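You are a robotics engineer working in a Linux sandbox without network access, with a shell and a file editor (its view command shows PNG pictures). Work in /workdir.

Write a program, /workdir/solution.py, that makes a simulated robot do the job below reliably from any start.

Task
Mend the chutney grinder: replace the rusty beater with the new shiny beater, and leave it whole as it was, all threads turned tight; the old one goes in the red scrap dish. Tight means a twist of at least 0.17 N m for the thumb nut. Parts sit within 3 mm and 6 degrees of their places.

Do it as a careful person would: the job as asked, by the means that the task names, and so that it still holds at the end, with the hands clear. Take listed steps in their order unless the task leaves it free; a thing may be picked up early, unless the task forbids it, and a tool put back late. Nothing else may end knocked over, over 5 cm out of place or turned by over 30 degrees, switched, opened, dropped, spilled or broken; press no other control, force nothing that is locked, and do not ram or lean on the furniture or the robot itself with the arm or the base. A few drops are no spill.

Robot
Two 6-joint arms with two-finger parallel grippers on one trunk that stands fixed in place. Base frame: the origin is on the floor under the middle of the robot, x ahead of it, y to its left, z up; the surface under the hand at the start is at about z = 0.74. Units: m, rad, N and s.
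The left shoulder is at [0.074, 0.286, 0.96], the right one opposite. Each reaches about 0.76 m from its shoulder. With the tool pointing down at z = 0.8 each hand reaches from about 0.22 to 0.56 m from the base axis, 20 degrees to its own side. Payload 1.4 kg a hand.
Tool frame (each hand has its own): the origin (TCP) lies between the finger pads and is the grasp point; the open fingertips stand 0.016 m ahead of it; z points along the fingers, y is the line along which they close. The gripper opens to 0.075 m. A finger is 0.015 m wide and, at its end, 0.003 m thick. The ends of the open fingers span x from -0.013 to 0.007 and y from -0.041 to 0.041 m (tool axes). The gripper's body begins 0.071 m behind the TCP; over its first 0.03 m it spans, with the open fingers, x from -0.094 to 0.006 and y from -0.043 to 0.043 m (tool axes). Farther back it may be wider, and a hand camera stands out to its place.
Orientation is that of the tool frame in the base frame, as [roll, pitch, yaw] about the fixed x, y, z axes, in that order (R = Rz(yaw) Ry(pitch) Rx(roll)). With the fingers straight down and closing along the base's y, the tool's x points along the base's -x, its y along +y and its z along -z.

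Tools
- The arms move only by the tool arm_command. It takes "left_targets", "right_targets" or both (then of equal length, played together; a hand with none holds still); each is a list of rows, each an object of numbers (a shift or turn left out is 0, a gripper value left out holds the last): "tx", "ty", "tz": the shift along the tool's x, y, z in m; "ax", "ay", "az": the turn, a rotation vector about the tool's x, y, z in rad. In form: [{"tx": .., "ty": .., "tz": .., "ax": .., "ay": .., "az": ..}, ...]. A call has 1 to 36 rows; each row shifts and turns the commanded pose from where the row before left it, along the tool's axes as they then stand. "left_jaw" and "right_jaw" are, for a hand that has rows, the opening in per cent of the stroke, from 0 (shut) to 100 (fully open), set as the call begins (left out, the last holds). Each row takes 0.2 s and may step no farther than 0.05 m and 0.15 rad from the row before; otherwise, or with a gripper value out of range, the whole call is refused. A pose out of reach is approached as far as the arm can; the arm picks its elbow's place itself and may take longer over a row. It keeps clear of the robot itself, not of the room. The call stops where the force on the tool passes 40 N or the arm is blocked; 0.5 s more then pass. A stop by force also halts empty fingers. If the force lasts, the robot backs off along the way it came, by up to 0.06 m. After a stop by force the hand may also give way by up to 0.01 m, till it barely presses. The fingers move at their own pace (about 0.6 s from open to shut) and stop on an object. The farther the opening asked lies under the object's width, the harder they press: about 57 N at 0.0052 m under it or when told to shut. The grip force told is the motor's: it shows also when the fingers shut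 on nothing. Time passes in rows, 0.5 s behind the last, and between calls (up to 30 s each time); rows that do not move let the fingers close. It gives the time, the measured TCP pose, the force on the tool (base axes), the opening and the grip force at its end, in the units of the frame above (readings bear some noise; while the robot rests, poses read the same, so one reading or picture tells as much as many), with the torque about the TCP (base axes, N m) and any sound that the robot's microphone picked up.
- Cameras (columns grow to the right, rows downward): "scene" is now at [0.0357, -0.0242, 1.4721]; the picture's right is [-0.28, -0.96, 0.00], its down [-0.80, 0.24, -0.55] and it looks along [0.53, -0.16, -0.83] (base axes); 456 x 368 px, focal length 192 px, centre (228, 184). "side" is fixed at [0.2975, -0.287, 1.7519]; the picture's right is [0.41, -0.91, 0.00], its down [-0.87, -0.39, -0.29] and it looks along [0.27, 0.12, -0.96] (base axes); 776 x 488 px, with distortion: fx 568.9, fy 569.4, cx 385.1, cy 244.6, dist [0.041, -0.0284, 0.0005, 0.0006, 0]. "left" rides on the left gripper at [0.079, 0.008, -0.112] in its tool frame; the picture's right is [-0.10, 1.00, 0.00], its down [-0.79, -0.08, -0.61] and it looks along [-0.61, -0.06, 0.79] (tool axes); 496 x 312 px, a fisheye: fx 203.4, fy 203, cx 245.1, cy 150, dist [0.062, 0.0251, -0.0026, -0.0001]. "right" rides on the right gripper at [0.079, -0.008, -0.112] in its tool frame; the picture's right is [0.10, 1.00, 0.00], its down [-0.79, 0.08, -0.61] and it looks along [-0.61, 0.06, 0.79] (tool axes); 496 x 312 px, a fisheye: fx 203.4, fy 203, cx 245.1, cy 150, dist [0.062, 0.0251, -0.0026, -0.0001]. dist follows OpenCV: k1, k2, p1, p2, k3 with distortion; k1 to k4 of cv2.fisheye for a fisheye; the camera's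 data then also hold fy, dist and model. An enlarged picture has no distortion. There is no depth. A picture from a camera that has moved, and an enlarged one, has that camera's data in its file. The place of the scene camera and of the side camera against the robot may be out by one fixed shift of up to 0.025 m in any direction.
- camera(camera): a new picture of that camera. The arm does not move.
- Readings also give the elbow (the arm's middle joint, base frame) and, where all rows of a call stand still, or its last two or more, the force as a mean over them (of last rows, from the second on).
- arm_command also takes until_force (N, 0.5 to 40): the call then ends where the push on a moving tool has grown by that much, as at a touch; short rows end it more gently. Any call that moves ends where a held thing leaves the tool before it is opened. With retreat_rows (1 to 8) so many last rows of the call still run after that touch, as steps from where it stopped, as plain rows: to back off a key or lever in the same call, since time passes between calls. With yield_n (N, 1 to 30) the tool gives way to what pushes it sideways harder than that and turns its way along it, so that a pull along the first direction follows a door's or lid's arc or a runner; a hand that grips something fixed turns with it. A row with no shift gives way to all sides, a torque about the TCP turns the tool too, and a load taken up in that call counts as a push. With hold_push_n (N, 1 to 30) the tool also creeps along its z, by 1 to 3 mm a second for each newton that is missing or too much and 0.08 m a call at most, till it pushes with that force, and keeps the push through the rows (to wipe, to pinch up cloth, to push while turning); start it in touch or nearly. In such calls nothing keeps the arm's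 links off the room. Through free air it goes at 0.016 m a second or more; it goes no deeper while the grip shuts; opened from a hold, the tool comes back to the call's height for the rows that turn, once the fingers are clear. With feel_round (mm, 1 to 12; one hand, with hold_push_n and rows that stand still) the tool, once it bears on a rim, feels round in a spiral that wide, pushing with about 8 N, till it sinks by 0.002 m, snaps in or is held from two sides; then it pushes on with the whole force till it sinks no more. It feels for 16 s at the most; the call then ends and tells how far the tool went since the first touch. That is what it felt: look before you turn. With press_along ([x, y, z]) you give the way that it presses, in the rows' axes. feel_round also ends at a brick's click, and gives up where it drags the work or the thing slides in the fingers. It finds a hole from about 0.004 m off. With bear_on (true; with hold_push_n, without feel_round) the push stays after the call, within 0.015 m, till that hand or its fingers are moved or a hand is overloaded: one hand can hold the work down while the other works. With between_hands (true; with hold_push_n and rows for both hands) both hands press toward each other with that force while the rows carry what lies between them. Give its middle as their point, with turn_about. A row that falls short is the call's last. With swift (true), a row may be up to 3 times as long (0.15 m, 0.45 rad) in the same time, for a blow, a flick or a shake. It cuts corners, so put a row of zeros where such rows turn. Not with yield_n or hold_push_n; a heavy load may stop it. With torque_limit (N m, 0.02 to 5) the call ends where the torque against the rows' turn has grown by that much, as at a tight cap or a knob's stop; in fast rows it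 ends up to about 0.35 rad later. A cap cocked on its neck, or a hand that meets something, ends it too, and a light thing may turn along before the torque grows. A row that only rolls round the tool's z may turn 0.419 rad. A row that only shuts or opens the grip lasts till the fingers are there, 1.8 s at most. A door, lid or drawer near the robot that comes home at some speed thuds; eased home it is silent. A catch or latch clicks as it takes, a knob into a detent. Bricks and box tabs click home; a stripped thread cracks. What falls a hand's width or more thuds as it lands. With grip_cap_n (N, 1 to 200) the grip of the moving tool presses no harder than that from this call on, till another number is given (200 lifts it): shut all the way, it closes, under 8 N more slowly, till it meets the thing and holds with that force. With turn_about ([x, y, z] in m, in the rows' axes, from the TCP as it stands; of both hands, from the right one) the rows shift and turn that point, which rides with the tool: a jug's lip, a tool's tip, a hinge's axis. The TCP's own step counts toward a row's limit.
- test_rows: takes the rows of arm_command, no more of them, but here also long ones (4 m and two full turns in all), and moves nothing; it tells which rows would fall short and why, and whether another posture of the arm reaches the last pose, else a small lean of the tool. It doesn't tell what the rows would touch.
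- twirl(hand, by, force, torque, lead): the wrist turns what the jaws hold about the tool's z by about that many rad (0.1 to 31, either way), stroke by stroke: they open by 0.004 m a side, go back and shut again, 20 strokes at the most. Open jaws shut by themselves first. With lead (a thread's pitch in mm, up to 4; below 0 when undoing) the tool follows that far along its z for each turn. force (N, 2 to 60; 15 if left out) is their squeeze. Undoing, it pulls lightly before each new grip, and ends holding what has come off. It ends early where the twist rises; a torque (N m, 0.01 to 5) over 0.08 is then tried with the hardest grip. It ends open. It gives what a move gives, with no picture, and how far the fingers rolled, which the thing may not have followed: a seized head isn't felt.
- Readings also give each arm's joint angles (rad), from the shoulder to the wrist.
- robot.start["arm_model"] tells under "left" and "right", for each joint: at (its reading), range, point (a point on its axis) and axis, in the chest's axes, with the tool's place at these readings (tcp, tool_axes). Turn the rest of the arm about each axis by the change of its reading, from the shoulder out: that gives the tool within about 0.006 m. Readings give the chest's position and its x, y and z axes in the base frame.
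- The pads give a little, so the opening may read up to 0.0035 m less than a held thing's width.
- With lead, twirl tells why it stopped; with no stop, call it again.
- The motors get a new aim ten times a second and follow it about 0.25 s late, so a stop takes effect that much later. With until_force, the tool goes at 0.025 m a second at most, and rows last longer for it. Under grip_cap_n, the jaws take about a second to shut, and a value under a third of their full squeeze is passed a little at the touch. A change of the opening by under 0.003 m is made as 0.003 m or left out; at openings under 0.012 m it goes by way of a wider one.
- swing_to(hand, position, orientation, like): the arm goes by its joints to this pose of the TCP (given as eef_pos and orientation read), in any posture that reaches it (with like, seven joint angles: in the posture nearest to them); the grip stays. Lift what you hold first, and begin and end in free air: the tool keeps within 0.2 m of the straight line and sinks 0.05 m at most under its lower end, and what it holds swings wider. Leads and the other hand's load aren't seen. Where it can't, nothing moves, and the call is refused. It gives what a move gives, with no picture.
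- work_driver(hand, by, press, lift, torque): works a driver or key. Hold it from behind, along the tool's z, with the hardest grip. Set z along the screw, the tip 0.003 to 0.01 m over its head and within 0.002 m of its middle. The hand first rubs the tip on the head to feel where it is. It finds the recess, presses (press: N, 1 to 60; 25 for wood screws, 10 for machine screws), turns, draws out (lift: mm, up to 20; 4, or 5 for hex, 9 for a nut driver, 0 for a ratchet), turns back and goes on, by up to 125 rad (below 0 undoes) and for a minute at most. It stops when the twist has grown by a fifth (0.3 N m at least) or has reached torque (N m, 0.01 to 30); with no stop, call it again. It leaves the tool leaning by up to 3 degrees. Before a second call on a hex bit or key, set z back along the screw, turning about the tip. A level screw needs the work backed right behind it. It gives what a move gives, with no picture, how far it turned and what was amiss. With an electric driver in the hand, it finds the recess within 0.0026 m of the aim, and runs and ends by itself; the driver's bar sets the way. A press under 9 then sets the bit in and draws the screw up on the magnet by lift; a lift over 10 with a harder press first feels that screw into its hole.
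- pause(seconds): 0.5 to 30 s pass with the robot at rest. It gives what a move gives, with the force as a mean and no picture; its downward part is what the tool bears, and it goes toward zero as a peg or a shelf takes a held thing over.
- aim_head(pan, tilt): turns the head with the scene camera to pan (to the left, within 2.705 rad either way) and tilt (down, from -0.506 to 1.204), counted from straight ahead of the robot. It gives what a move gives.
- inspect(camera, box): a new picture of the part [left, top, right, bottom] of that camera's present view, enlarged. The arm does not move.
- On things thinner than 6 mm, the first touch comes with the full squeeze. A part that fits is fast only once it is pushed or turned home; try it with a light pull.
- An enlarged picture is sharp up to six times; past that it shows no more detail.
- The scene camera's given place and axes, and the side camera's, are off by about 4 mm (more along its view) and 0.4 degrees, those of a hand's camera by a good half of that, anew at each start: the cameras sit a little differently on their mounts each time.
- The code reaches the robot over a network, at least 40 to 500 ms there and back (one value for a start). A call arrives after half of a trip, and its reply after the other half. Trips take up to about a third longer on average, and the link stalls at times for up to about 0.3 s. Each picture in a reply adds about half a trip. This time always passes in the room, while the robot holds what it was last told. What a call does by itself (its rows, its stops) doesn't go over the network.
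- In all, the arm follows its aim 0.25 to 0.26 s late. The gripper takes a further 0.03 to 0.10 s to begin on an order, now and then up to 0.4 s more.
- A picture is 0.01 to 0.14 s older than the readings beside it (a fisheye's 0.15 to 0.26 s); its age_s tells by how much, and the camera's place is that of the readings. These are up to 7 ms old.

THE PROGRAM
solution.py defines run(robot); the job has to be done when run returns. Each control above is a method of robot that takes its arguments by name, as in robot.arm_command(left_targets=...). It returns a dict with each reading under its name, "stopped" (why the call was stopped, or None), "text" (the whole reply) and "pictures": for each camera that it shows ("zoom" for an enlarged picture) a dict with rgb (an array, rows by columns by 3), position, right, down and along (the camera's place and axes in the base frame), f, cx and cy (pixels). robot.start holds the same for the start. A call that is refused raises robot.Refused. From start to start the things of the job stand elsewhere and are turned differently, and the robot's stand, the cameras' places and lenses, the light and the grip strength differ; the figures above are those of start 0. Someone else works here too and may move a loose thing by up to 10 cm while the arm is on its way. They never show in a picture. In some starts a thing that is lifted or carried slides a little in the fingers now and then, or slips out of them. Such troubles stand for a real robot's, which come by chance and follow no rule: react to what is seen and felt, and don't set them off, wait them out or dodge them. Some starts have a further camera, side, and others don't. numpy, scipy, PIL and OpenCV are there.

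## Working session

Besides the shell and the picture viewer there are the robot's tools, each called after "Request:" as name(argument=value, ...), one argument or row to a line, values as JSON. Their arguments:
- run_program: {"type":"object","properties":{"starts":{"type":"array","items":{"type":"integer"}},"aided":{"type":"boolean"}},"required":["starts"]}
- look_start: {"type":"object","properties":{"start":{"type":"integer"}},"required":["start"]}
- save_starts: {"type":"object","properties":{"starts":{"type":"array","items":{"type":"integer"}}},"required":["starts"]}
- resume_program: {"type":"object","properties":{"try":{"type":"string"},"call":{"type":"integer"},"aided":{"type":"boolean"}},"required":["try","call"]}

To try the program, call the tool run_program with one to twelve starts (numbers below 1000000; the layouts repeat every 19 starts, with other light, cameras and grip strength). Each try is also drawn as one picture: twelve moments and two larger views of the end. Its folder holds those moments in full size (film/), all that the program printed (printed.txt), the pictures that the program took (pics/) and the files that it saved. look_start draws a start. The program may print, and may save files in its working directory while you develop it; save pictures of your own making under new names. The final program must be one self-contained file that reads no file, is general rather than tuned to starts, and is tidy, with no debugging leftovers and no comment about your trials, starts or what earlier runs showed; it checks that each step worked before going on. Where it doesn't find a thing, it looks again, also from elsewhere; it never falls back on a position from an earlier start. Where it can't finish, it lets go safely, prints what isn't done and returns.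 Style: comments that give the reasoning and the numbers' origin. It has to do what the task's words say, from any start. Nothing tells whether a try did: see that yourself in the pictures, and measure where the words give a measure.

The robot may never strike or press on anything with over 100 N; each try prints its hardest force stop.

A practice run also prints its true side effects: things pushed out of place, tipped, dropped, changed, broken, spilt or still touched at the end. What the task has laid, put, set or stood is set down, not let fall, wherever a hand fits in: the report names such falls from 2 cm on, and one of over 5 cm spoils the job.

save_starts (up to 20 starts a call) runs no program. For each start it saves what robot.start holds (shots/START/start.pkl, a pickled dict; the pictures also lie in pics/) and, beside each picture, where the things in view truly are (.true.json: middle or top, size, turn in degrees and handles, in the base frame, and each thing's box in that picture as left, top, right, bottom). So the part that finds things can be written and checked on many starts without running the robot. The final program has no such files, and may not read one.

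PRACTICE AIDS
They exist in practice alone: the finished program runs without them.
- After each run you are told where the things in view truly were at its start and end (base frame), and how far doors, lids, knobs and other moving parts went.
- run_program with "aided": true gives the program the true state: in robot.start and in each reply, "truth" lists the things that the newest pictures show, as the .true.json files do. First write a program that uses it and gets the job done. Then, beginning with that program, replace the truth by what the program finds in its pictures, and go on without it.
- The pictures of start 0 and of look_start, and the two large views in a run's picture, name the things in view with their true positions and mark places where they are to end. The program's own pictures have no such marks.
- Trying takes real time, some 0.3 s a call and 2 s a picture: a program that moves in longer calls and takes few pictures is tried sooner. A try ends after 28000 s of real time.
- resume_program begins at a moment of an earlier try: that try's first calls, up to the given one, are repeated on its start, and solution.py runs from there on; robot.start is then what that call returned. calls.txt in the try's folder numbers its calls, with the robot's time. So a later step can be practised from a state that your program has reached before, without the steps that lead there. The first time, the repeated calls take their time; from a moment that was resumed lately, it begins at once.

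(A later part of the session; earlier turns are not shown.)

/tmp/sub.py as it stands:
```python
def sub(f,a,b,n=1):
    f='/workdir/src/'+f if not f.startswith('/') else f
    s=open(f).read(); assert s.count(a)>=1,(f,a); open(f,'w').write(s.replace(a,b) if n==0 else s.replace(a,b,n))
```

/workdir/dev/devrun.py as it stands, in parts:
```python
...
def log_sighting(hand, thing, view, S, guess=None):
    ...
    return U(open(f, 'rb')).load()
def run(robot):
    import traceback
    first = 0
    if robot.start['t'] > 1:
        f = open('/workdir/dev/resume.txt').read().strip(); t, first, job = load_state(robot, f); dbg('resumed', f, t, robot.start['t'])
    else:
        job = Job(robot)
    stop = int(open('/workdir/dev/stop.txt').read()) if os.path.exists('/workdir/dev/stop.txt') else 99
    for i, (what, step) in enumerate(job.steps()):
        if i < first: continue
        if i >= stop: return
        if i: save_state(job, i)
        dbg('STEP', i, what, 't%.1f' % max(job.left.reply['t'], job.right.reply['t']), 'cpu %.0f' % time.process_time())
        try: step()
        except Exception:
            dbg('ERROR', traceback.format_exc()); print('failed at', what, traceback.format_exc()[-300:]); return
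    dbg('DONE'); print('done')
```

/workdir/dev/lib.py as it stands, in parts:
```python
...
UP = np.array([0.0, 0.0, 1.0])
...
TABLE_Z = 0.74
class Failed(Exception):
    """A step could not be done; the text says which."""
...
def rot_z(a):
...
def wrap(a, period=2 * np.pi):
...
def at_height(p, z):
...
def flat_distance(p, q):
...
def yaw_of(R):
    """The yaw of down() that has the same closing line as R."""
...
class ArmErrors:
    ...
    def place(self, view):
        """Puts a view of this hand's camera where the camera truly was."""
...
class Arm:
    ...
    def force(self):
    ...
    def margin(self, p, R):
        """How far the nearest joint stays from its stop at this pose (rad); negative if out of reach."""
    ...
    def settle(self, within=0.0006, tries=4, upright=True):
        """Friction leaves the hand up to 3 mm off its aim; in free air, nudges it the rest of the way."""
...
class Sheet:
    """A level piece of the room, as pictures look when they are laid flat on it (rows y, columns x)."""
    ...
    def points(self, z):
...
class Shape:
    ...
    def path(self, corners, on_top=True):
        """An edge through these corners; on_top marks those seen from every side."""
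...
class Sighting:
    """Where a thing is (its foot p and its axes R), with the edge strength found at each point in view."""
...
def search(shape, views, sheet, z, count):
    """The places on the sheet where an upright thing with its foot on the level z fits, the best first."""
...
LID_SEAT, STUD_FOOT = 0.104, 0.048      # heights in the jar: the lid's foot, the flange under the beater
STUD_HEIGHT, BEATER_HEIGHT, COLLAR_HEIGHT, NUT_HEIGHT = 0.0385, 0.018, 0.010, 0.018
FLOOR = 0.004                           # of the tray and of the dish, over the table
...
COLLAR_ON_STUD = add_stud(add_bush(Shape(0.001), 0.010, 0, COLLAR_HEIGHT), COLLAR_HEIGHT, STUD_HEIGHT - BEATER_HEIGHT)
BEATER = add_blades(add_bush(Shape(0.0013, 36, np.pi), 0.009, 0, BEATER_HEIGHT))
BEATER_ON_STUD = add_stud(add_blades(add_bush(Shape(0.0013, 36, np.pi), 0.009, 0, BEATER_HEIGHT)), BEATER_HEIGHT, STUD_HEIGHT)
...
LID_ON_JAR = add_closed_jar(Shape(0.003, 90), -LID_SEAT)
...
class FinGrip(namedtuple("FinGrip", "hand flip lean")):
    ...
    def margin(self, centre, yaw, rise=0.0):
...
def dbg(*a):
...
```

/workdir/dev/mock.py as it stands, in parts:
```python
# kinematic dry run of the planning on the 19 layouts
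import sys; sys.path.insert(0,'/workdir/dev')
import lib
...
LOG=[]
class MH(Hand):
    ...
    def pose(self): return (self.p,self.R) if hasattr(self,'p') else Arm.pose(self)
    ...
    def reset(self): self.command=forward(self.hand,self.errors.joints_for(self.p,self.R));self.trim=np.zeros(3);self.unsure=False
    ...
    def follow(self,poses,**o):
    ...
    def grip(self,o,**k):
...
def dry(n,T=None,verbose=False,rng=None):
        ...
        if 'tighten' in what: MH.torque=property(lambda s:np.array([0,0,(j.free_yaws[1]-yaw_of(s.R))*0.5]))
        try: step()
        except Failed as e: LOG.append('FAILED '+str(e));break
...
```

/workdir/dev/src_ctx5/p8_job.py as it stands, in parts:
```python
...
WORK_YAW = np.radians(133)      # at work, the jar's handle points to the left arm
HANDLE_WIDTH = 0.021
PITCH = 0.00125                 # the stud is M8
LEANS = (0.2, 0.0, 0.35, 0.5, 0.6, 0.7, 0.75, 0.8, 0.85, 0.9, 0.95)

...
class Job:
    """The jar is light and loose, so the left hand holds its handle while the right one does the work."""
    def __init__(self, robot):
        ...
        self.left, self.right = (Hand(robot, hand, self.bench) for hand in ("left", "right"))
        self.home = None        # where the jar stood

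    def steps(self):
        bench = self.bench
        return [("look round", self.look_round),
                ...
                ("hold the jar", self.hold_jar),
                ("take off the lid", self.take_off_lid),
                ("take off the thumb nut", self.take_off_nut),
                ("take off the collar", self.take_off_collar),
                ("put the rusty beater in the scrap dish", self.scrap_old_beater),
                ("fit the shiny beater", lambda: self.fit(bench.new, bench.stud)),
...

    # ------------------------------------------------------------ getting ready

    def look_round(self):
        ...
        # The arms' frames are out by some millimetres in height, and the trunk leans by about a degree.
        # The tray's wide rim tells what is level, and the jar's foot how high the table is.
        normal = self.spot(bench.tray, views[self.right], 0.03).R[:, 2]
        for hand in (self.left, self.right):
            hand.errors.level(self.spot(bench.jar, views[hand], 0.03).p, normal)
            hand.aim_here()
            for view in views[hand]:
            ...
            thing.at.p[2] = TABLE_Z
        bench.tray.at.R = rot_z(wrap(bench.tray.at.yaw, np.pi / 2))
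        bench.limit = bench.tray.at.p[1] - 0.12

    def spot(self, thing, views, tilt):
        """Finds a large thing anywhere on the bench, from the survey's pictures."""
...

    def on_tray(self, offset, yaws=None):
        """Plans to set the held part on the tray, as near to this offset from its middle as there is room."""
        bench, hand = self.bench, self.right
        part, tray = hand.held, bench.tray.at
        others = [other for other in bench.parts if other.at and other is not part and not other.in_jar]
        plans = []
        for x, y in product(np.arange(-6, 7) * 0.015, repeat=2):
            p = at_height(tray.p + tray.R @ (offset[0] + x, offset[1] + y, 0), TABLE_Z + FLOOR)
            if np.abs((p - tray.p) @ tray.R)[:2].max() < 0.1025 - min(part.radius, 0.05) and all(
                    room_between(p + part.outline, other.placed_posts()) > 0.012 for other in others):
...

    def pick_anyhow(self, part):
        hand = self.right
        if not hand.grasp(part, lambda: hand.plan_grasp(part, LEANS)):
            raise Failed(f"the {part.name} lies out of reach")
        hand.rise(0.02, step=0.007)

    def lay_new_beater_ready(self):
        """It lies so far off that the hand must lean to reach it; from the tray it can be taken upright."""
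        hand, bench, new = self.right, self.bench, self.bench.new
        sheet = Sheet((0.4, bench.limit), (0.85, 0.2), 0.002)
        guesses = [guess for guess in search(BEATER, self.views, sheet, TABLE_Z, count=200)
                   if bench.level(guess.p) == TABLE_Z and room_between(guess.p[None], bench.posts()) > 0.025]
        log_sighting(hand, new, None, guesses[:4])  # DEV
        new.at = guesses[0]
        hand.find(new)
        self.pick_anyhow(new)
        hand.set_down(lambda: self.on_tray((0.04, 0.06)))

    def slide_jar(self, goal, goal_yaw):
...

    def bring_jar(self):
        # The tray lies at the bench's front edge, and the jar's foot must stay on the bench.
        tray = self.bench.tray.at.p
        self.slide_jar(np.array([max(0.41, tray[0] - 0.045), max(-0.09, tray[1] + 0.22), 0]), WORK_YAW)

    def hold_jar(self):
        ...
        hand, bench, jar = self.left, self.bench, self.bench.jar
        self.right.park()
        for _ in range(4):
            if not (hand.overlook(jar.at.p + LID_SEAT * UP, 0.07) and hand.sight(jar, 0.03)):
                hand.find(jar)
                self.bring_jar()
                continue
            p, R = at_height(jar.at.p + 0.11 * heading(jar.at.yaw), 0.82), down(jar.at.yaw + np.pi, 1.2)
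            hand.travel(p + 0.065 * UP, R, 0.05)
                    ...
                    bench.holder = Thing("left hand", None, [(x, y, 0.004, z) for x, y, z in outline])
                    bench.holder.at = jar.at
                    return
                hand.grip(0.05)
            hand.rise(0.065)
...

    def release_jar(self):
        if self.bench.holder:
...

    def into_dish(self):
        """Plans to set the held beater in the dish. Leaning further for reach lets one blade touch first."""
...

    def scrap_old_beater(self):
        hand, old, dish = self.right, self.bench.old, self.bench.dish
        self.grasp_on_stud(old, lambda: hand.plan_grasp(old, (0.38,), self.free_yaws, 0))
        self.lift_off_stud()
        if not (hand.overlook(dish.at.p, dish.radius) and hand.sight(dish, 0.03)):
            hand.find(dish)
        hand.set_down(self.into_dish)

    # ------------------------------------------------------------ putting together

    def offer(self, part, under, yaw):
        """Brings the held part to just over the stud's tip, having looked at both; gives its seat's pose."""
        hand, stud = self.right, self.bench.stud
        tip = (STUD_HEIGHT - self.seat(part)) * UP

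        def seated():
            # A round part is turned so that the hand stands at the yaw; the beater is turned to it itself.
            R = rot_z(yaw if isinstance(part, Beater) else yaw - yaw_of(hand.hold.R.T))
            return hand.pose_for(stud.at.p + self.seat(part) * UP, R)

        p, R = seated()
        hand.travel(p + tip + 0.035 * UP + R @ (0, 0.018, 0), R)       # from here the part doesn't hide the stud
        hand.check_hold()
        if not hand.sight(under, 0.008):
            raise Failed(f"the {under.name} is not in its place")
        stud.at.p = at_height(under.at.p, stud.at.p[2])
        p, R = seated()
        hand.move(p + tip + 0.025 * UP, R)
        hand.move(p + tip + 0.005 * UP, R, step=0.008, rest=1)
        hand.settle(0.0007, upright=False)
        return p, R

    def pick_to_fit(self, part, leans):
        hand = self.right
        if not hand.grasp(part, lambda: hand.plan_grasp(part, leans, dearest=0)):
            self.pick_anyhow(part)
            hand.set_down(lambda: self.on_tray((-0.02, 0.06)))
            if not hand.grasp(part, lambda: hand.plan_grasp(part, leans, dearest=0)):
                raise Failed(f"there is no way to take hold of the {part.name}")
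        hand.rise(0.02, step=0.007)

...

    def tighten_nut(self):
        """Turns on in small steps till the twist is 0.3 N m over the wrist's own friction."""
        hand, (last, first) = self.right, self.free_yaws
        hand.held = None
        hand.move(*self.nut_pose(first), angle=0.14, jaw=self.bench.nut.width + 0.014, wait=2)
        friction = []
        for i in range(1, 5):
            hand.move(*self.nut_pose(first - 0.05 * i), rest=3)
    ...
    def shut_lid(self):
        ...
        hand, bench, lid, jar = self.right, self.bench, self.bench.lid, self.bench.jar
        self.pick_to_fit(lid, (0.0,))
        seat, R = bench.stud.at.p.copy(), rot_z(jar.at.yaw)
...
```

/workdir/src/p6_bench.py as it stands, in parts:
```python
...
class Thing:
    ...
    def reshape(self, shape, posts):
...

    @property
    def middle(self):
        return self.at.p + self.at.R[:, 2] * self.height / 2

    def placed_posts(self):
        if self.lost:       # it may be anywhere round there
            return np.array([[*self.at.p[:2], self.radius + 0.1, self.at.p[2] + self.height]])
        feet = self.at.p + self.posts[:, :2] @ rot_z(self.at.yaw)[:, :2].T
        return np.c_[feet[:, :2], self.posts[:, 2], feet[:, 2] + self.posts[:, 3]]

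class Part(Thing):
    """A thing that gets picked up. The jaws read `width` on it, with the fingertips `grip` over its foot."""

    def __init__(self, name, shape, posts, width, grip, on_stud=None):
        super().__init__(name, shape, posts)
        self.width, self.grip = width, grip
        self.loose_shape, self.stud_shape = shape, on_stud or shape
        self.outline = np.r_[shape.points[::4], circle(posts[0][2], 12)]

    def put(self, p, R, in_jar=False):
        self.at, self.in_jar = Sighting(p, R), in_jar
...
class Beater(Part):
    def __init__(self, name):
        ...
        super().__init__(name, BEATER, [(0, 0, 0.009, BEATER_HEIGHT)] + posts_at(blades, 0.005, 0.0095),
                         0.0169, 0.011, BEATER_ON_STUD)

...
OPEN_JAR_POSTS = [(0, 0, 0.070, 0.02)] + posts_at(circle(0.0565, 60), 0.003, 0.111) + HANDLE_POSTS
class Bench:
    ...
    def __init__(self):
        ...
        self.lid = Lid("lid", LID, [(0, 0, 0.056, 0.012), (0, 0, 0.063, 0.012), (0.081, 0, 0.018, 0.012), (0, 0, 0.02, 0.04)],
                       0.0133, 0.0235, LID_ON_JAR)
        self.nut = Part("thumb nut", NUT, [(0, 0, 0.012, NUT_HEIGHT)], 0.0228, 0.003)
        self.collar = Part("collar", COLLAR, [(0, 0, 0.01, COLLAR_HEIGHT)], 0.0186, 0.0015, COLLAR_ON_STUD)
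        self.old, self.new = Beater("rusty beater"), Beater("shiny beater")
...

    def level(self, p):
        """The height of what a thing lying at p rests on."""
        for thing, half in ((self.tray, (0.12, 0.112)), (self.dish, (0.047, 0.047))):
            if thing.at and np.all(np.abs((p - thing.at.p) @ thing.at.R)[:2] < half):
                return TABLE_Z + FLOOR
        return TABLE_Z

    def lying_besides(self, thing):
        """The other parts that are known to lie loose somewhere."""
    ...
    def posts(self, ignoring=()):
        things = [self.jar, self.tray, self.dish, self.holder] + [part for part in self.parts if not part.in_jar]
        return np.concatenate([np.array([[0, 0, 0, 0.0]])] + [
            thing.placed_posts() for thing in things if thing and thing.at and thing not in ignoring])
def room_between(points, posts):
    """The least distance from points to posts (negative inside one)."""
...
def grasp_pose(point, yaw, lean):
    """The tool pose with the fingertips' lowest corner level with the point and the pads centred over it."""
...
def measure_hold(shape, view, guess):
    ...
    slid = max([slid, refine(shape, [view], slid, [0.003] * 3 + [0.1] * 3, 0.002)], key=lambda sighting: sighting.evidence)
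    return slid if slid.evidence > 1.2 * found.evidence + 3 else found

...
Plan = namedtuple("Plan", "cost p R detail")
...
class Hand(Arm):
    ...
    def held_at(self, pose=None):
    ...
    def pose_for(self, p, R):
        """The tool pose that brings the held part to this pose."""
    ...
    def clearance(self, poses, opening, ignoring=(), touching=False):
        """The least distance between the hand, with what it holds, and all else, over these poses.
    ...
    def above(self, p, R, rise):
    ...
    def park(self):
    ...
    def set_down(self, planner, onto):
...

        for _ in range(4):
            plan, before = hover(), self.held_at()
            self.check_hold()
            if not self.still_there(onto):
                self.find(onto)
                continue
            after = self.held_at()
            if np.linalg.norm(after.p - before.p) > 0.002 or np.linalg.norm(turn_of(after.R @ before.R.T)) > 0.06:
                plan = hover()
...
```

```bash
cd /workdir && cat > /tmp/e.py <<'E'
import sys; sys.path.insert(0,'/workdir/dev')
from sub import sub
sub('p6_bench.py','1.2 * found.evidence + 3','1.05 * found.evidence + 2')
f='p8_job.py'
sub(f,'''        self.home = None        # where the jar stood
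''','''        self.home = None        # where the jar stood
        self.views = []         # the right hand's pictures of the whole bench
        self.undone = 0.0       # turns by which the nut stands off its seat
''')
sub(f,'''                ("take off the lid", self.take_off_lid),
                ("take off the thumb nut", self.take_off_nut),
                ("take off the collar", self.take_off_collar),
''','''                ("take off the lid", lambda: self.put_on_tray(bench.lid)),
                ("take off the thumb nut", lambda: self.put_on_tray(bench.nut)),
                ("take off the collar", lambda: self.put_on_tray(bench.collar)),
''')
sub(f,'''    # ------------------------------------------------------------ getting ready
''','''    def attempt(self, step):
        """Does a step; where a part slips out of the fingers, finds it and begins the step again."""
        for _ in range(4):
            try:
                return step()
            except Slipped as slip:
                dbg("NOTE", slip)  # DEV
                self.find_fallen(slip.part)
        raise Failed("the part keeps slipping out of the fingers")

    def find_fallen(self, part):
        hand, stud, below = self.right, self.bench.stud, part.at
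        hand.grip(part.width + 0.016)
        hand.rise(0.04)
        if self.bench.holder and flat_distance(below.p, stud.at.p) < 0.07:
            part.put(stud.at.p + self.seat(part) * UP, below.R, in_jar=True)
            if hand.view(part, 0.01):
                return
            part.put(below.p, below.R)
        hand.find(part)

    def let_go_safely(self):
        """After a failure: sets down what the right hand holds, frees the jar and takes both hands away."""
        hand = self.right

        def set_down():
            if hand.held and not hand.held.in_jar:
                hand.set_down(self.on_tray, self.bench.tray)

        def draw_back():
            hand.held = None
            hand.grip(min(hand.width + 0.016, 0.075))
            hand.rise(0.05)

        for move in (set_down, draw_back, self.release_jar, hand.park):
            try:
                move()
            except (Failed, hand.robot.Refused) as trouble:
                print("While letting go:", trouble)

    # ------------------------------------------------------------ getting ready
''')
sub(f,'''        # The tray's wide rim tells what is level, and the jar's foot how high the table is.
        normal = self.spot(bench.tray, views[self.right], 0.03).R[:, 2]
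        for hand in (self.left, self.right):
            hand.errors.level(self.spot(bench.jar, views[hand], 0.03).p, normal)
''','''        # The tray's wide rim tells what is level and how high the table is; the left hand, which
        # hardly sees the tray, takes its height from the jar.
        tray = self.spot(bench.tray, views[self.right], 0.03)
        for hand, foot in ((self.right, tray.p), (self.left, self.spot(bench.jar, views[self.left], 0.03).p)):
            hand.errors.level(foot, tray.R[:, 2])
''')
sub(f,'''    def on_tray(self, offset, yaws=None):
        """Plans to set the held part on the tray, as near to this offset from its middle as there is room."""
        bench, hand = self.bench, self.right
        part, tray = hand.held, bench.tray.at
        others = [other for other in bench.parts if other.at and other is not part and not other.in_jar]
        plans = []
''','''    def on_tray(self):
        """Plans to set the held part on the tray, as near to its own place there as there is room."""
        bench, hand = self.bench, self.right
        part, tray, others, plans = hand.held, bench.tray.at, bench.lying_besides(hand.held), []
        offset = {bench.lid: (0.0, -0.04), bench.nut: (-0.085, 0.07), bench.collar: (-0.04, 0.07)}.get(part, (0.04, 0.06))
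''')
sub(f,'''        sheet = Sheet((0.4, bench.limit), (0.85, 0.2), 0.002)
        guesses = [guess for guess in search(BEATER, self.views, sheet, TABLE_Z, count=200)
                   if bench.level(guess.p) == TABLE_Z and room_between(guess.p[None], bench.posts()) > 0.025]
        log_sighting(hand, new, None, guesses[:4])  # DEV
        new.at = guesses[0]
        hand.find(new)
        self.pick_anyhow(new)
        hand.set_down(lambda: self.on_tray((0.04, 0.06)))
''','''        if new.at is None:
            sheet = Sheet((0.4, bench.limit), (0.85, 0.2), 0.002)
            guesses = [guess for guess in search(BEATER, self.views, sheet, TABLE_Z, count=200)
                       if bench.level(guess.p) == TABLE_Z and room_between(guess.p[None], bench.posts()) > 0.025]
            log_sighting(hand, new, None, guesses[:4])  # DEV
            new.at = guesses[0]
            hand.find(new)
        self.put_on_tray(new)
''')
a=open('/workdir/src/'+f).read()
i=a.index('    def pick_anyhow(self, part):'); j=a.index('    def lay_new_beater_ready')
a=a[:i]+'''    def pick_anyhow(self, part):
        hand = self.right
        if part.in_jar:
            self.take_out(part)
        elif hand.grasp(part, lambda: hand.plan_grasp(part, LEANS)):
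            hand.rise(0.02, step=0.007)
        else:
            raise Failed(f"the {part.name} lies out of reach")

    def put_on_tray(self, part):
        self.pick_anyhow(part)
        self.right.set_down(self.on_tray, self.bench.tray)

'''+a[j:]
a=a.replace('''    def bring_jar(self):
        # The tray lies at the bench's front edge, and the jar's foot must stay on the bench.
        tray = self.bench.tray.at.p
        self.slide_jar(np.array([max(0.41, tray[0] - 0.045), max(-0.09, tray[1] + 0.22), 0]), WORK_YAW)
''','''    @property
    def work_place(self):
        """The tray lies at the bench's front edge, and the jar's foot must stay on the bench."""
        tray = self.bench.tray.at.p
        return np.array([max(0.41, tray[0] - 0.045), max(-0.09, tray[1] + 0.22), 0])

    def bring_jar(self):
        self.slide_jar(self.work_place, WORK_YAW)
''')
a=a.replace('''        self.right.park()
        for _ in range(4):
            if not (hand.overlook(jar.at.p + LID_SEAT * UP, 0.07) and hand.sight(jar, 0.03)):
                hand.find(jar)
                self.bring_jar()
                continue
''','''        for _ in range(4):
            self.right.park()
            if not (hand.overlook(jar.at.p + LID_SEAT * UP, 0.07) and hand.sight(jar, 0.03)):
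                hand.find(jar)
            if flat_distance(jar.at.p, self.work_place) > 0.03 or abs(wrap(jar.at.yaw - WORK_YAW)) > 0.2:
                self.bring_jar()
                continue
''')
a=a.replace('''                    bench.holder.at = jar.at
                    return
''','''                    bench.holder.at = jar.at
                    return self.look_into_jar()
''')
i=a.index('    def release_jar(self):'); j=a.index('    def into_dish')
a=a[:i]+'''    def look_into_jar(self):
        """The two arms' frames differ by up to a centimetre, so the right hand places the held jar for itself."""
        hand, bench, jar = self.right, self.bench, self.bench.jar
        hand.travel(*hand.above(*grasp_pose(jar.at.p + (LID_SEAT + bench.lid.grip) * UP, jar.at.yaw + np.pi, 0), 0.04), 0.03)
        if not hand.sight(jar, 0.03):
            hand.find(jar)
        bench.holder.at, bench.stud.at = jar.at, Sighting(jar.at.p + STUD_FOOT * UP, np.eye(3))
        jar.reshape(None, OPEN_JAR_POSTS)       # from here on the lid counts as a part by itself
        for part in (bench.lid, bench.nut, bench.collar, bench.old):
            part.put(bench.stud.at.p + self.seat(part) * UP, rot_z(jar.at.yaw), in_jar=True)

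    def release_jar(self):
        if self.bench.holder:
            self.bench.holder = None
            self.left.grip(0.05)
            self.left.rise(0.07, step=0.012)
            self.left.park()

    # ------------------------------------------------------------ taking apart

    def seat(self, part):
        """How high over the flange the part's foot is when it is in the jar."""
        bench = self.bench
        return {bench.collar: BEATER_HEIGHT, bench.nut: BEATER_HEIGHT + COLLAR_HEIGHT + PITCH * self.undone,
                bench.lid: LID_SEAT - STUD_FOOT}.get(part, 0.0)

    @property
    def free_yaws(self):
        """The yaws at which the right hand's broad side stays clear of the left hand."""
        yaw = wrap(self.bench.jar.at.yaw - WORK_YAW) + WORK_YAW
        return yaw - 3.65, yaw - 1.0

    def take_out(self, part):
        """Takes a part from its place in the jar and lifts it clear."""
        hand, bench = self.right, self.bench
        if part is bench.lid:
            self.pull_lid()
        elif part is bench.nut:
            self.unscrew_nut()
        else:
            self.grasp_on_stud(part, lambda: hand.plan_grasp(part, (part.lean,), self.free_yaws, 0))
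            self.lift_off_stud()

    def pull_lid(self):
        hand, lid, yaw = self.right, self.bench.lid, self.bench.jar.at.yaw
        if not hand.grasp(lid, lambda: hand.plan_grasp(lid, (lid.lean,), (yaw + 2.6, yaw + 3.7))):
            raise Failed("the lid is out of reach")
        for _ in range(10):
            hand.rise(0.003, rest=1)
            if "pop" in hand.heard:
                break
        if not hand.rise(0.015, step=0.005, rest=2) or hand.force[2] < -8:
            hand.move(*hand.pose_for(lid.at.p, lid.at.R), step=0.005)
            raise Failed("the lid doesn't come off")
        lid.in_jar = False

    def grasp_on_stud(self, part, planner):
        stud = self.bench.stud
        part.put(stud.at.p + self.seat(part) * UP, part.at.R, in_jar=True)
        if not self.right.grasp(part, planner):
            raise Failed(f"there is no way to take hold of the {part.name}")
        stud.at.p = at_height(part.at.p, stud.at.p[2])

    def lift_off_stud(self):
        hand = self.right
        if not hand.rise(self.bench.stud.at.p[2] + STUD_HEIGHT + 0.01 - hand.held_at().p[2], step=0.006):
            raise Failed(f"the {hand.held.name} sticks on the stud")
        hand.held.in_jar = False

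    def nut_pose(self, yaw):
        return grasp_pose(self.bench.nut.at.p + self.bench.nut.grip * UP, yaw, 0.0)

    def nut_is_free(self):
        """Pulls at the nut. In free air the motors read 4 N at most; on its thread it lifts the jar."""
        hand, p = self.right, self.right.p
        for _ in range(4):
            hand.move(hand.p + 0.004 * UP, rest=2)
            if hand.force[2] < -6.5:
                hand.move(p, step=0.005)
                return False
        self.undone, self.bench.nut.in_jar = NUT_TURNS, False
        return True

    def unscrew_nut(self):
        hand, nut, (first, last) = self.right, self.bench.nut, self.free_yaws
        self.grasp_on_stud(nut, lambda: Plan(0, *self.nut_pose(first), (nut.at.p, nut.width)))
        for stroke in range(1, 25):
            self.undone += (last - first) / (2 * np.pi)
            nut.at.p[2] += PITCH * (last - first) / (2 * np.pi)
            hand.move(*self.nut_pose(last), angle=0.14)
            if self.undone > NUT_TURNS - 1.5 and self.nut_is_free():
                return
            self.regrip_nut(first, look=stroke % 4 == 0)
        raise Failed("the thumb nut doesn't come off")

    def regrip_nut(self, yaw, look):
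        hand, nut = self.right, self.bench.nut
        hand.held = None
        hand.move(*self.nut_pose(yaw), angle=0.14, jaw=nut.width + 0.014, wait=2)
        if look:
            hand.reset()
            if hand.sight(nut, 0.005):
                hand.move(*self.nut_pose(yaw))
        if abs(hand.grip(0) - nut.width) > 0.002:
            raise Failed("the thumb nut is no longer between the fingers")
        p, R = hand.pose()
        hand.held, hand.hold = nut, Sighting((nut.at.p - p) @ R * [1, 0, 1], R.T)

'''+a[j:]
i=a.index('    def scrap_old_beater'); j=a.index('    def tighten_nut')
a=a[:i]+'''    def scrap_old_beater(self):
        hand, bench, old, dish = self.right, self.bench, self.bench.old, self.bench.dish
        for _ in range(3):
            self.pick_anyhow(old)
            if not (hand.overlook(dish.at.p, dish.radius) and hand.sight(dish, 0.03)):
                hand.find(dish)
            hand.set_down(self.into_dish, dish)
            if not hand.sight(old, 0.03):
                hand.find(old)
            if bench.lies_in(dish, old.at.p, 0.025):
                return
        raise Failed("the rusty beater doesn't stay in the dish")

    # ------------------------------------------------------------ putting together

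    def take_to_fit(self, part):
        """Takes the part with the hand at the lean that it needs in the jar, if need be by way of the tray."""
        hand = self.right
        if part.in_jar:
            return self.take_out(part)
        for _ in range(2):
            if hand.grasp(part, lambda: hand.plan_grasp(part, (part.lean,), dearest=0)):
                return hand.rise(0.02, step=0.007)
            self.put_on_tray(part)
        raise Failed(f"there is no way to take hold of the {part.name}")

    def take_anew(self, part):
        """For a part that has slid too far in the fingers."""
        self.right.set_down(self.on_tray, self.bench.tray)
        self.take_to_fit(part)

    def seated(self, yaw):
        """The hand's pose with the held part in its place. A round part is turned so that the hand
        stands at the yaw; the beater is turned to it itself, or half a turn on."""
        hand, part = self.right, self.right.held
        to_hand = yaw_of(hand.hold.R.T)
        if isinstance(part, Beater):
            yaw += np.pi * (abs(wrap(yaw + to_hand - np.mean(self.free_yaws))) > np.pi / 2)
        else:
            yaw -= to_hand
        return hand.pose_for(self.bench.stud.at.p + self.seat(part) * UP, rot_z(yaw))

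    def offer(self, part, under, yaws):
        """Brings the held part to 5 mm over the stud's tip, having looked at both. False if the part
        sits so badly in the fingers that the hand has no room to seat it at these yaws."""
        hand, stud = self.right, self.bench.stud
        tip = (STUD_HEIGHT - self.seat(part)) * UP
        p, R = self.seated(yaws[0])
        hand.travel(p + tip + 0.035 * UP + R @ (0, 0.018, 0), R)       # from here the part doesn't hide the stud
        if not hand.sight(under, 0.008) and not hand.view(under, 0.015):
            raise Failed(f"the {under.name} is not in its place")
        stud.at.p = at_height(under.at.p, stud.at.p[2])
        if not hand.check_hold():
            return False
        poses = [self.seated(yaw) for yaw in yaws]
        dbg("NOTE room", min(hand.margin(*pose) for pose in poses), hand.clearance(poses, hand.width + 0.016, touching=True))  # DEV
        if min(hand.margin(*pose) for pose in poses) < 0 or hand.clearance(poses, hand.width + 0.016) < -0.002:
            return False
        p, R = poses[0]
        hand.move(p + tip + 0.025 * UP, R)
        hand.move(p + tip + 0.006 * UP, R, step=0.008, rest=1)
        hand.settle(0.0007, upright=False)
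        return True

    def fit(self, part, under):
        """Slides the beater or the collar down the stud."""
        hand, stud = self.right, self.bench.stud
        self.take_to_fit(part)
        # The low blades lie along the handle, as the old ones did; tightening drags them on by about 3 degrees.
        yaw = self.bench.jar.at.yaw + 0.05 if isinstance(part, Beater) else np.mean(self.free_yaws) + 0.5
        for tries in range(6):
            if not self.offer(part, under, [yaw]):
                self.take_anew(part)
                continue
            (p, R), tip = self.seated(yaw), stud.at.p[2] + STUD_HEIGHT
            part.in_jar = True
            hand.move(hand.p - 0.015 * UP, step=0.003, rest=2)
            if hand.held_at().p[2] < tip - 0.004 and hand.move(p - 0.002 * UP, R, step=0.005, rest=2):
                if hand.pose()[0][2] < p[2] + 0.003:
                    hand.let_go(in_jar=True)
                    part.at.p = stud.at.p + self.seat(part) * UP
                    hand.rise(tip + 0.03 - hand.p[2])
                    return
            self.lift_off_stud()
            if tries % 2:
                self.take_anew(part)
        raise Failed(f"the {part.name} doesn't go onto the stud")

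    def start_nut(self):
        """Sets the nut on the stud and turns it till the thread holds it."""
        hand, bench, nut, (last, first) = self.right, self.bench, self.bench.nut, self.free_yaws
        self.take_to_fit(nut)
        yaws = np.linspace(first, last, 20)
        for tries in range(6):
            if not self.offer(nut, bench.collar, yaws):
                self.take_anew(nut)
                continue
            # Aiming 4 mm under the thread's start presses the nut on with some 10 N, so that it bites.
            poses = [(p - 0.004 * UP, R) for p, R in map(self.seated, yaws)]
            hand.move(*poses[0], step=0.003, rest=1)
            hand.follow(poses[1:])
            nut.put(at_height(bench.stud.at.p, hand.held_at().p[2]), np.eye(3), in_jar=True)
            hand.move(at_height(hand.p, hand.pose()[0][2]))
            if not self.nut_is_free():
                return
            if tries % 2:
                self.take_anew(nut)
        raise Failed("the thumb nut doesn't take the thread")

    def screw_on_nut(self):
        hand, nut, (last, first) = self.right, self.bench.nut, self.free_yaws
        self.start_nut()
        for stroke in range(25):
            self.regrip_nut(first, look=stroke % 4 == 0)
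            self.undone -= (first - last) / (2 * np.pi)
            nut.at.p[2] -= PITCH * (first - last) / (2 * np.pi)
            if not hand.move(*self.nut_pose(last), angle=0.14, torque_limit=0.15):
                if nut.at.p[2] < self.bench.stud.at.p[2] + BEATER_HEIGHT + COLLAR_HEIGHT + 0.003:
                    self.undone = 0.0
                    return
        raise Failed("the thumb nut doesn't come down on the collar")

'''+a[j:]
a=a.replace('self.pick_to_fit(lid, (0.0,))','self.take_to_fit(lid)')
a=a.replace('''PITCH = 0.00125                 # the stud is M8
''','''PITCH, NUT_TURNS = 0.00125, 6   # the stud is M8, with 7.5 mm of thread in the nut
''')
open('/workdir/src/'+f,'w').write(a)
f='p6_bench.py'
sub(f,'''    """A thing that gets picked up. The jaws read `width` on it, with the fingertips `grip` over its foot."""

    def __init__(self, name, shape, posts, width, grip, on_stud=None):
        super().__init__(name, shape, posts)
        self.width, self.grip = width, grip
''','''    """A thing that gets picked up. The jaws read `width` on it, with the fingertips `grip` over its foot.

    Deep in the jar the hand must `lean`, or its fingers' flare meets the rim.
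    """

    def __init__(self, name, shape, posts, width, grip, lean=0.0, on_stud=None):
        super().__init__(name, shape, posts)
        self.width, self.grip, self.lean = width, grip, lean
''')
sub(f,'0.0169, 0.011, BEATER_ON_STUD)','0.0169, 0.011, 0.38, BEATER_ON_STUD)')
sub(f,'0.0133, 0.0235, LID_ON_JAR)','0.0133, 0.0235, 0.0, LID_ON_JAR)')
sub(f,'0.0186, 0.0015, COLLAR_ON_STUD)','0.0186, 0.0015, 0.3, COLLAR_ON_STUD)')
sub(f,'''    def level(self, p):
        """The height of what a thing lying at p rests on."""
        for thing, half in ((self.tray, (0.12, 0.112)), (self.dish, (0.047, 0.047))):
            if thing.at and np.all(np.abs((p - thing.at.p) @ thing.at.R)[:2] < half):
                return TABLE_Z + FLOOR
        return TABLE_Z
''','''    def lies_in(self, vessel, p, margin=0.005):
        """Whether a point is that far inside the rim of the tray or the dish."""
        half = np.abs(vessel.shape.points[:, :2]).max(0) - margin
        return bool(vessel.at) and np.all(np.abs((p - vessel.at.p) @ vessel.at.R)[:2] < half)

    def level(self, p):
        """The height of what a thing lying at p rests on."""
        return TABLE_Z + FLOOR * (self.lies_in(self.tray, p) or self.lies_in(self.dish, p))
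''')
sub(f,'''        things = [self.jar, self.tray, self.dish, self.holder] + [part for part in self.parts if not part.in_jar]
''','''        things = [self.jar, self.tray, self.dish, self.holder] + self.lying_besides(None)
        things += [self.lid] * (self.lid.in_jar and self.jar.shape is None)
''')
open('/workdir/src/p9_run.py','w').write('''def run(robot):
    job = Job(robot)
    steps = job.steps()
    for done, (_, step) in enumerate(steps):
        try:
            job.attempt(step)
        except (Failed, robot.Refused) as trouble:
            job.let_go_safely()
            print(f"Stopped because {trouble}. Not done: {'; '.join(what for what, _ in steps[done:])}.")
            return
    print("The grinder has its new beater and is shut again; the rusty beater lies in the scrap dish.")


''')
sub('/workdir/dev/devrun.py','try: step()','try: job.attempt(step)')
sub('/workdir/dev/devrun.py',"print('failed at', what, traceback.format_exc()[-300:]); return","print('failed at', what, traceback.format_exc()[-300:]); job.let_go_safely(); return")
E
python3 /tmp/e.py; dev/b.sh; cat dev/mock.py
```

```text
# kinematic dry run of the planning on the 19 layouts
import sys; sys.path.insert(0,'/workdir/dev')
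import lib
from lib import *
from lay import LAY
import traceback
START=pickle.load(open('/workdir/shots/0/start.pkl','rb'))
class Rob:
    start=START
    class Refused(Exception): pass
LOG=[]
class MH(Hand):
    _w=0.075; rows=0; want=0.0; heard='pop snap'; tq=0
    def pose(self): return (self.p,self.R) if hasattr(self,'p') else Arm.pose(self)
    width=property(lambda s:s._w)
    force=property(lambda s:np.array([0,0,s.fz]));fz=0
    torque=property(lambda s:np.array([0,0,s.tq]))
    def reset(self): self.command=forward(self.hand,self.errors.joints_for(self.p,self.R));self.trim=np.zeros(3);self.unsure=False
    def _send(self,rows,jaw=None,**o):
        MH.rows+=len(rows)+4
        if jaw is not None: self._w=jaw if jaw>0 else self.want
        if 'torque_limit' in o: 
            self.n=getattr(self,'n',0)+1
            return self.n<14
        return True
    def follow(self,poses,**o):
        m=min(self.margin(*x) for x in poses);self.worst=min(getattr(self,'worst',9),m)
        return super().follow(poses,**o)
    def sight(self,thing,within=0,around=None):
        thing.lost=False
        MH.looks+=1
        if thing is self.bench.jar and thing.shape is CLOSED_JAR: self.want=0.0133
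        lens=self.lens_at(self.p,self.R);P,_=thing.shape.seen_from((lens.p-thing.at.p)@thing.at.R);P=thing.at.p+P@thing.at.R.T
        v=lens.shows(P,lens.project(P)).mean()
        if v<0.6: LOG.append('vis:%s%.2f'%(thing.name,v))
        return True
    def check_hold(self): MH.looks+=1;return True
    def best_of(self,plans,opening,ignoring=()):
        b=super().best_of(plans,opening,ignoring)
        if b and isinstance(b.detail,tuple): self.want=b.detail[1]
        self.last=b and (b,self.margin(b.p,b.R),self.clearance([(b.p,b.R)],opening,ignoring,True))
        return b
    def grasp(self,part,planner):
        self.want=part.width;return super().grasp(part,planner)
    def grip(self,o,**k):
        if o==0 and self.p[2]<0.83 and self.R[2,2]>-0.8 and self.bench.jar.at and flat_distance(self.p,self.bench.jar.at.p)<0.115 and self.p[2]>0.8: self.want=0.021
        if getattr(self,'last',None) and np.linalg.norm(self.last[0].p-self.p)<0.003:
            b,m,c=self.last;self.last=None
            LOG.append('%s[L%.2f r%.1f m%.2f c%.0f%s]'%('G' if o==0 else 'P',np.arccos(-b.R[2,2]),wrap(yaw_of(b.R)-self.azimuth(b.p)),m,c*1e3,' fall%.0f'%(b.detail*1e3) if isinstance(b.detail,float) else ' blade' if b.detail and b.detail[1]<0.01 else ''))
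        return super().grip(o,**k)
def dry(n,T=None,verbose=False,rng=None):
    T=T or LAY[n];lib.Hand=MH;LOG.clear();MH.rows=MH.looks=0
    lib.dbg=lambda *a:(LOG.append('jar:%s%s%.2f'%(a[1][0],'H' if a[2] else 'f',a[4])) if a[0]=='jar move' else None)
    lib.log_sighting=lambda *a:None
    j=Job(Rob);b=j.bench
    for h in (j.left,j.right):
        h.p,h.R=h.parked,down(0)
        if rng is not None: h.errors.x[1:6]=rng.normal(0,1,5)*[.01,.01,.05,.05,.05]
    for t in (b.jar,b.tray,b.dish,b.new):
        p,y,_=true_foot(t.name,T);t.at=Sighting(at_height(p,0.74),rot_z(np.radians(y)))
    b.tray.at.R=np.eye(3);b.limit=b.tray.at.p[1]-0.12
    g=b.new.at;b.new.at=None;b.new.lost=False;lib.search=lambda *a,**k:[g];j.views=[]
    cnt=[0]
    def free():
        cnt[0]+=1;return cnt[0]==5
    j.nut_is_free=free
    t0=time.time()
    for i,(what,step) in enumerate(j.steps()):
        if i==0: continue
        LOG.append('|%d'%i)
        if 'tighten' in what: MH.torque=property(lambda s:np.array([0,0,(j.free_yaws[1]-yaw_of(s.R))*0.5]))
        try: step()
        except Failed as e: LOG.append('FAILED '+str(e));break
    print(n,' '.join(LOG),'worst %.2f %.2f'%(j.left.worst if hasattr(j.left,'worst') else 9,j.right.worst),'t%d looks%d cpu%.0f'%(MH.rows*0.2,MH.looks,time.time()-t0))
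if __name__=='__main__':
    for n in [int(a) for a in sys.argv[1:]] or range(19): dry(n)
```

```bash
cd /workdir && cat > /tmp/e.py <<'E'
import sys; sys.path.insert(0,'/workdir/dev')
from sub import sub
f='p8_job.py'
sub(f,'''        bench.tray.at.R = rot_z(wrap(bench.tray.at.yaw, np.pi / 2))
''','')
sub(f,'p = at_height(tray.p + tray.R @ (offset[0] + x, offset[1] + y, 0), TABLE_Z + FLOOR)','p = at_height(tray.p[:2] + offset + (x, y), TABLE_Z + FLOOR)')
sub(f,'if np.abs((p - tray.p) @ tray.R)[:2].max() < 0.1025 - min(part.radius, 0.05) and all(','if bench.lies_in(bench.tray, p, 0.018 + min(part.radius, 0.05)) and all(')
sub(f,'''            # Aiming 4 mm under the thread's start presses the nut on with some 10 N, so that it bites.
            poses = [(p - 0.004 * UP, R)''','''            # Aiming 3 mm under the thread's start presses the nut on with some 10 N, so that it bites.
            poses = [(p - 0.003 * UP, R)''')
sub(f,'''        hand, (last, first) = self.right, self.free_yaws
        hand.held = None
''','''        hand, (last, first) = self.right, self.free_yaws
        if not hand.held:
            self.grasp_nut(first)
        hand.held = None
''')
sub(f,'''        self.grasp_on_stud(nut, lambda: Plan(0, *self.nut_pose(first), (nut.at.p, nut.width)))
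''','''        self.grasp_nut(first)
''')
sub(f,'''    def nut_is_free(self):''','''    def grasp_nut(self, yaw):
        nut = self.bench.nut
        self.grasp_on_stud(nut, lambda: Plan(0, *self.nut_pose(yaw), (nut.at.p, nut.width)))

    def nut_is_free(self):''')
f='p6_bench.py'
sub(f,'''        for _ in range(4):
            plan, before = hover(), self.held_at()
            self.check_hold()
            if not self.still_there(onto):
''','''        for tries in range(4):
            plan, before = hover(), self.held_at()
            self.check_hold()
            if tries == 0 and not self.still_there(onto):
''')
f='/workdir/dev/mock.py'
sub(f,"    def check_hold(self): MH","    def still_there(self,t): MH.looks+=1;return True\n    def check_hold(self): MH")
sub(f,"lib.dbg=lambda *a:(LOG.append('jar:%s%s%.2f'%(a[1][0],'H' if a[2] else 'f',a[4])) if a[0]=='jar move' else None)","lib.dbg=lambda *a:(LOG.append('jar:%s%s%.2f'%(a[1][0],'H' if a[2] else 'f',a[4])) if a[0]=='jar move' else LOG.append('room%.2f/%.0f'%(a[1],a[2]*1e3)) if a[0]=='NOTE room' else None)")
sub(f,"cnt[0]+=1;return cnt[0]==5","cnt[0]+=1\n        if cnt[0]==4: j.undone,b.nut.in_jar=6,False\n        return cnt[0]==4")
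sub(f,"b.tray.at.R=np.eye(3);","b.tray.at.R=rot_z(b.tray.at.yaw+np.pi/2);")
E
python3 /tmp/e.py; dev/b.sh; (python3 dev/mock.py 0 1 2 3 4 5 6 7 8 9 > /tmp/a.txt 2>&1 & python3 dev/mock.py 10 11 12 13 14 15 16 17 18 > /tmp/b.txt 2>&1; wait); head -3 /tmp/a.txt; grep -c FAILED /tmp/a.txt /tmp/b.txt; cat /tmp/a.txt /tmp/b.txt | sed 's/|2 .*|7/|7/; s/|8 .*|13//; s/|1 //' | cut -c1-250
```

```text
0 |1 G[L0.50 r0.6 m0.33 c57] P[L0.50 r0.0 m1.08 c19] |2 jar:rf0.00 |3 vis:jar0.55 |4 G[L0.00 r-1.4 m0.42 c39] P[L0.00 r0.3 m0.59 c11] |5 P[L0.00 r0.0 m0.97 c17] |6 G[L0.30 r-0.8 m0.89 c9] P[L0.30 r0.0 m0.93 c19] |7 G[L0.38 r0.2 m1.16 c4] P[L0.60 r0.0 m0.31 c14 fall2] |8 G[L0.38 r0.0 m1.24 c23] room1.16/4 |9 G[L0.30 r0.8 m0.98 c15] room1.01/9 |10 G[L0.00 r0.4 m0.98 c15] room0.30/7 |11 |12 G[L0.00 r0.3 m0.59 c26] |13 jar:rf0.00 worst 0.14 0.10 t625 looks44 cpu4
1 |1 G[L0.60 r0.1 m0.48 c60] P[L0.60 r0.0 m0.94 c19] |2 jar:rf0.00 |3 vis:jar0.55 |4 G[L0.00 r-1.4 m0.42 c39] P[L0.00 r0.0 m0.64 c11] |5 P[L0.00 r0.0 m0.98 c19] |6 G[L0.30 r-0.4 m0.98 c9] P[L0.30 r0.0 m0.91 c19] |7 G[L0.38 r0.2 m1.16 c4] P[L1.05 r-0.1 m0.19 c7 fall15] |8 G[L0.38 r0.0 m1.21 c23] room1.16/4 |9 G[L0.30 r0.6 m0.93 c17] room1.01/9 |10 G[L0.00 r0.4 m0.99 c13] room0.30/7 |11 |12 G[L0.00 r0.0 m0.64 c11] |13 jar:rf0.00 worst 0.14 0.10 t613 looks44 cpu4
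2 |1 G[L0.75 r0.0 m0.35 c17] P[L0.75 r0.0 m1.01 c19] |2 jar:lf-0.25 jar:rf0.25 |3 |4 G[L0.00 r-1.3 m0.30 c39] P[L0.00 r0.3 m0.51 c12] |5 P[L0.00 r0.0 m0.86 c17] |6 G[L0.30 r-0.4 m0.89 c9] P[L0.30 r-0.0 m1.16 c20] |7 G[L0.38 r0.3 m1.08 c4] P[L0.95 r0.1 m0.17 c8 fall12] |8 G[L0.38 r1.5 m0.47 c31] room1.07/4 |9 G[L0.30 r0.6 m1.16 c13] room0.92/9 |10 G[L0.00 r0.2 m0.86 c13] room0.31/7 |11 |12 G[L0.00 r0.3 m0.51 c37] |13 jar:rf0.25 jar:lf-0.25 worst 0.11 0.10 t657 looks48 cpu5
/tmp/a.txt:1
/tmp/b.txt:1
0 G[L0.50 r0.6 m0.33 c57] P[L0.50 r0.0 m1.08 c19] |7 G[L0.38 r0.2 m1.16 c4] P[L0.60 r0.0 m0.31 c14 fall2]  jar:rf0.00 worst 0.14 0.10 t625 looks44 cpu4
1 G[L0.60 r0.1 m0.48 c60] P[L0.60 r0.0 m0.94 c19] |7 G[L0.38 r0.2 m1.16 c4] P[L1.05 r-0.1 m0.19 c7 fall15]  jar:rf0.00 worst 0.14 0.10 t613 looks44 cpu4
2 G[L0.75 r0.0 m0.35 c17] P[L0.75 r0.0 m1.01 c19] |7 G[L0.38 r0.3 m1.08 c4] P[L0.95 r0.1 m0.17 c8 fall12]  jar:rf0.25 jar:lf-0.25 worst 0.11 0.10 t657 looks48 cpu5
3 G[L0.50 r-0.4 m0.54 c33] P[L0.50 r0.0 m1.06 c19] |7 G[L0.38 r0.2 m1.16 c4] P[L0.85 r0.0 m0.39 c16 fall9]  jar:rf0.25 jar:lf0.25 worst 0.11 0.10 t665 looks48 cpu5
4 G[L0.50 r-0.3 m0.62 c69] P[L0.50 r0.0 m0.82 c19] |7 G[L0.38 r0.2 m1.16 c4] P[L0.75 r0.0 m0.36 c18 fall5]  jar:rf0.00 jar:rf0.00 jar:rf0.00 jar:rf0.00 jar:rf0.00 jar:rf0.00 jar:rf0.00 jar:rf0.00 jar:rf0.00 jar:rf0.00 FAILED the jar doesn't slide to 
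5 G[L0.35 r-0.1 m0.48 c43] P[L0.35 r0.0 m1.00 c19] |7 G[L0.38 r0.2 m1.16 c4] P[L0.40 r0.0 m0.52 c15 fall0]  jar:rf0.25 worst 0.14 0.10 t615 looks44 cpu4
6 G[L0.50 r0.0 m0.39 c57] P[L0.50 r0.0 m1.06 c20] |7 G[L0.38 r0.2 m1.16 c4] P[L0.75 r0.0 m0.38 c14 fall5]  jar:rf0.00 worst 0.14 0.13 t614 looks44 cpu4
7 G[L0.50 r0.6 m0.40 c57] P[L0.50 r0.0 m0.82 c19] |7 G[L0.38 r0.2 m1.16 c4] P[L0.65 r0.0 m0.38 c14 fall2]  jar:rf0.50 worst 0.14 0.10 t616 looks44 cpu5
8 G[L0.35 r0.7 m0.35 c76] P[L0.35 r0.0 m1.00 c19] |7 G[L0.38 r0.2 m1.16 c4] P[L0.50 r0.0 m0.45 c19 fall1]  jar:rf0.00 worst 0.14 0.10 t614 looks44 cpu4
9 G[L0.60 r0.1 m0.55 c45] P[L0.60 r0.0 m0.94 c19] |7 G[L0.38 r0.2 m1.16 c4] P[L0.90 r0.0 m0.36 c15 fall10]  jar:rf0.00 jar:rf0.00 worst 0.14 0.10 t651 looks48 cpu5
10 G[L0.50 r-0.2 m0.38 c41] P[L0.50 r0.0 m0.82 c19] |7 G[L0.38 r0.2 m1.16 c4] P[L0.65 r0.0 m0.39 c15 fall2]  jar:rf0.50 worst 0.14 0.10 t612 looks44 cpu4
11 G[L0.85 r0.0 m0.33 c27] P[L0.85 r0.0 m0.46 c23] |7 G[L0.38 r0.2 m1.16 c4] P[L0.40 r0.2 m0.55 c14 fall0]  jar:rf0.25 jar:lf0.25 worst 0.12 0.10 t667 looks48 cpu6
12 G[L0.20 r1.4 m0.47 c60] P[L0.20 r0.0 m1.09 c19] |7 G[L0.38 r0.2 m1.16 c4] P[L0.75 r0.0 m0.37 c16 fall5]  jar:rf0.50 jar:lf-0.25 jar:lf-0.25 jar:lf-0.25 jar:lf-0.25 jar:lf-0.25 jar:lf-0.25 jar:lf-0.25 jar:lf-0.25 jar:lf-0.25 FAILED the jar doesn't 
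13 G[L0.50 r0.5 m0.51 c57] P[L0.50 r0.0 m0.82 c19] |7 G[L0.38 r0.2 m1.16 c4] P[L0.50 r0.0 m0.40 c15 fall1]  jar:rf0.25 worst 0.14 0.10 t612 looks44 cpu5
14 G[L0.50 r0.1 m0.63 c57] P[L0.50 r0.0 m0.82 c19] |7 G[L0.38 r0.2 m1.16 c4] P[L0.75 r0.0 m0.33 c16 fall5]  jar:rf0.25 worst 0.14 0.10 t617 looks44 cpu4
15 G[L0.80 r-1.0 m0.37 c32] P[L0.80 r0.0 m0.51 c19] |7 G[L0.38 r0.2 m1.16 c4] P[L0.45 r0.0 m0.36 c15 fall1]  jar:rf0.25 worst 0.14 0.10 t612 looks44 cpu4
16 G[L0.35 r0.0 m0.59 c52] P[L0.35 r0.0 m1.00 c19] |7 G[L0.38 r0.2 m1.16 c4] P[L0.65 r0.0 m0.40 c13 fall2]  jar:rf0.00 worst 0.14 0.10 t625 looks44 cpu4
17 G[L0.35 r0.0 m0.53 c29] P[L0.35 r0.0 m1.00 c23] |7 G[L0.38 r0.2 m1.16 c4] P[L0.40 r0.0 m0.55 c16 fall0]  jar:rf0.25 worst 0.14 0.10 t617 looks44 cpu4
18 G[L0.90 r0.2 m0.24 c11 blade] P[L0.90 r0.0 m0.68 c13] |7 G[L0.38 r0.3 m1.08 c4] P[L1.05 r0.0 m0.17 c5 fall15]  jar:rf0.25 jar:lf0.50 worst 0.10 0.10 t663 looks48 cpu5
```

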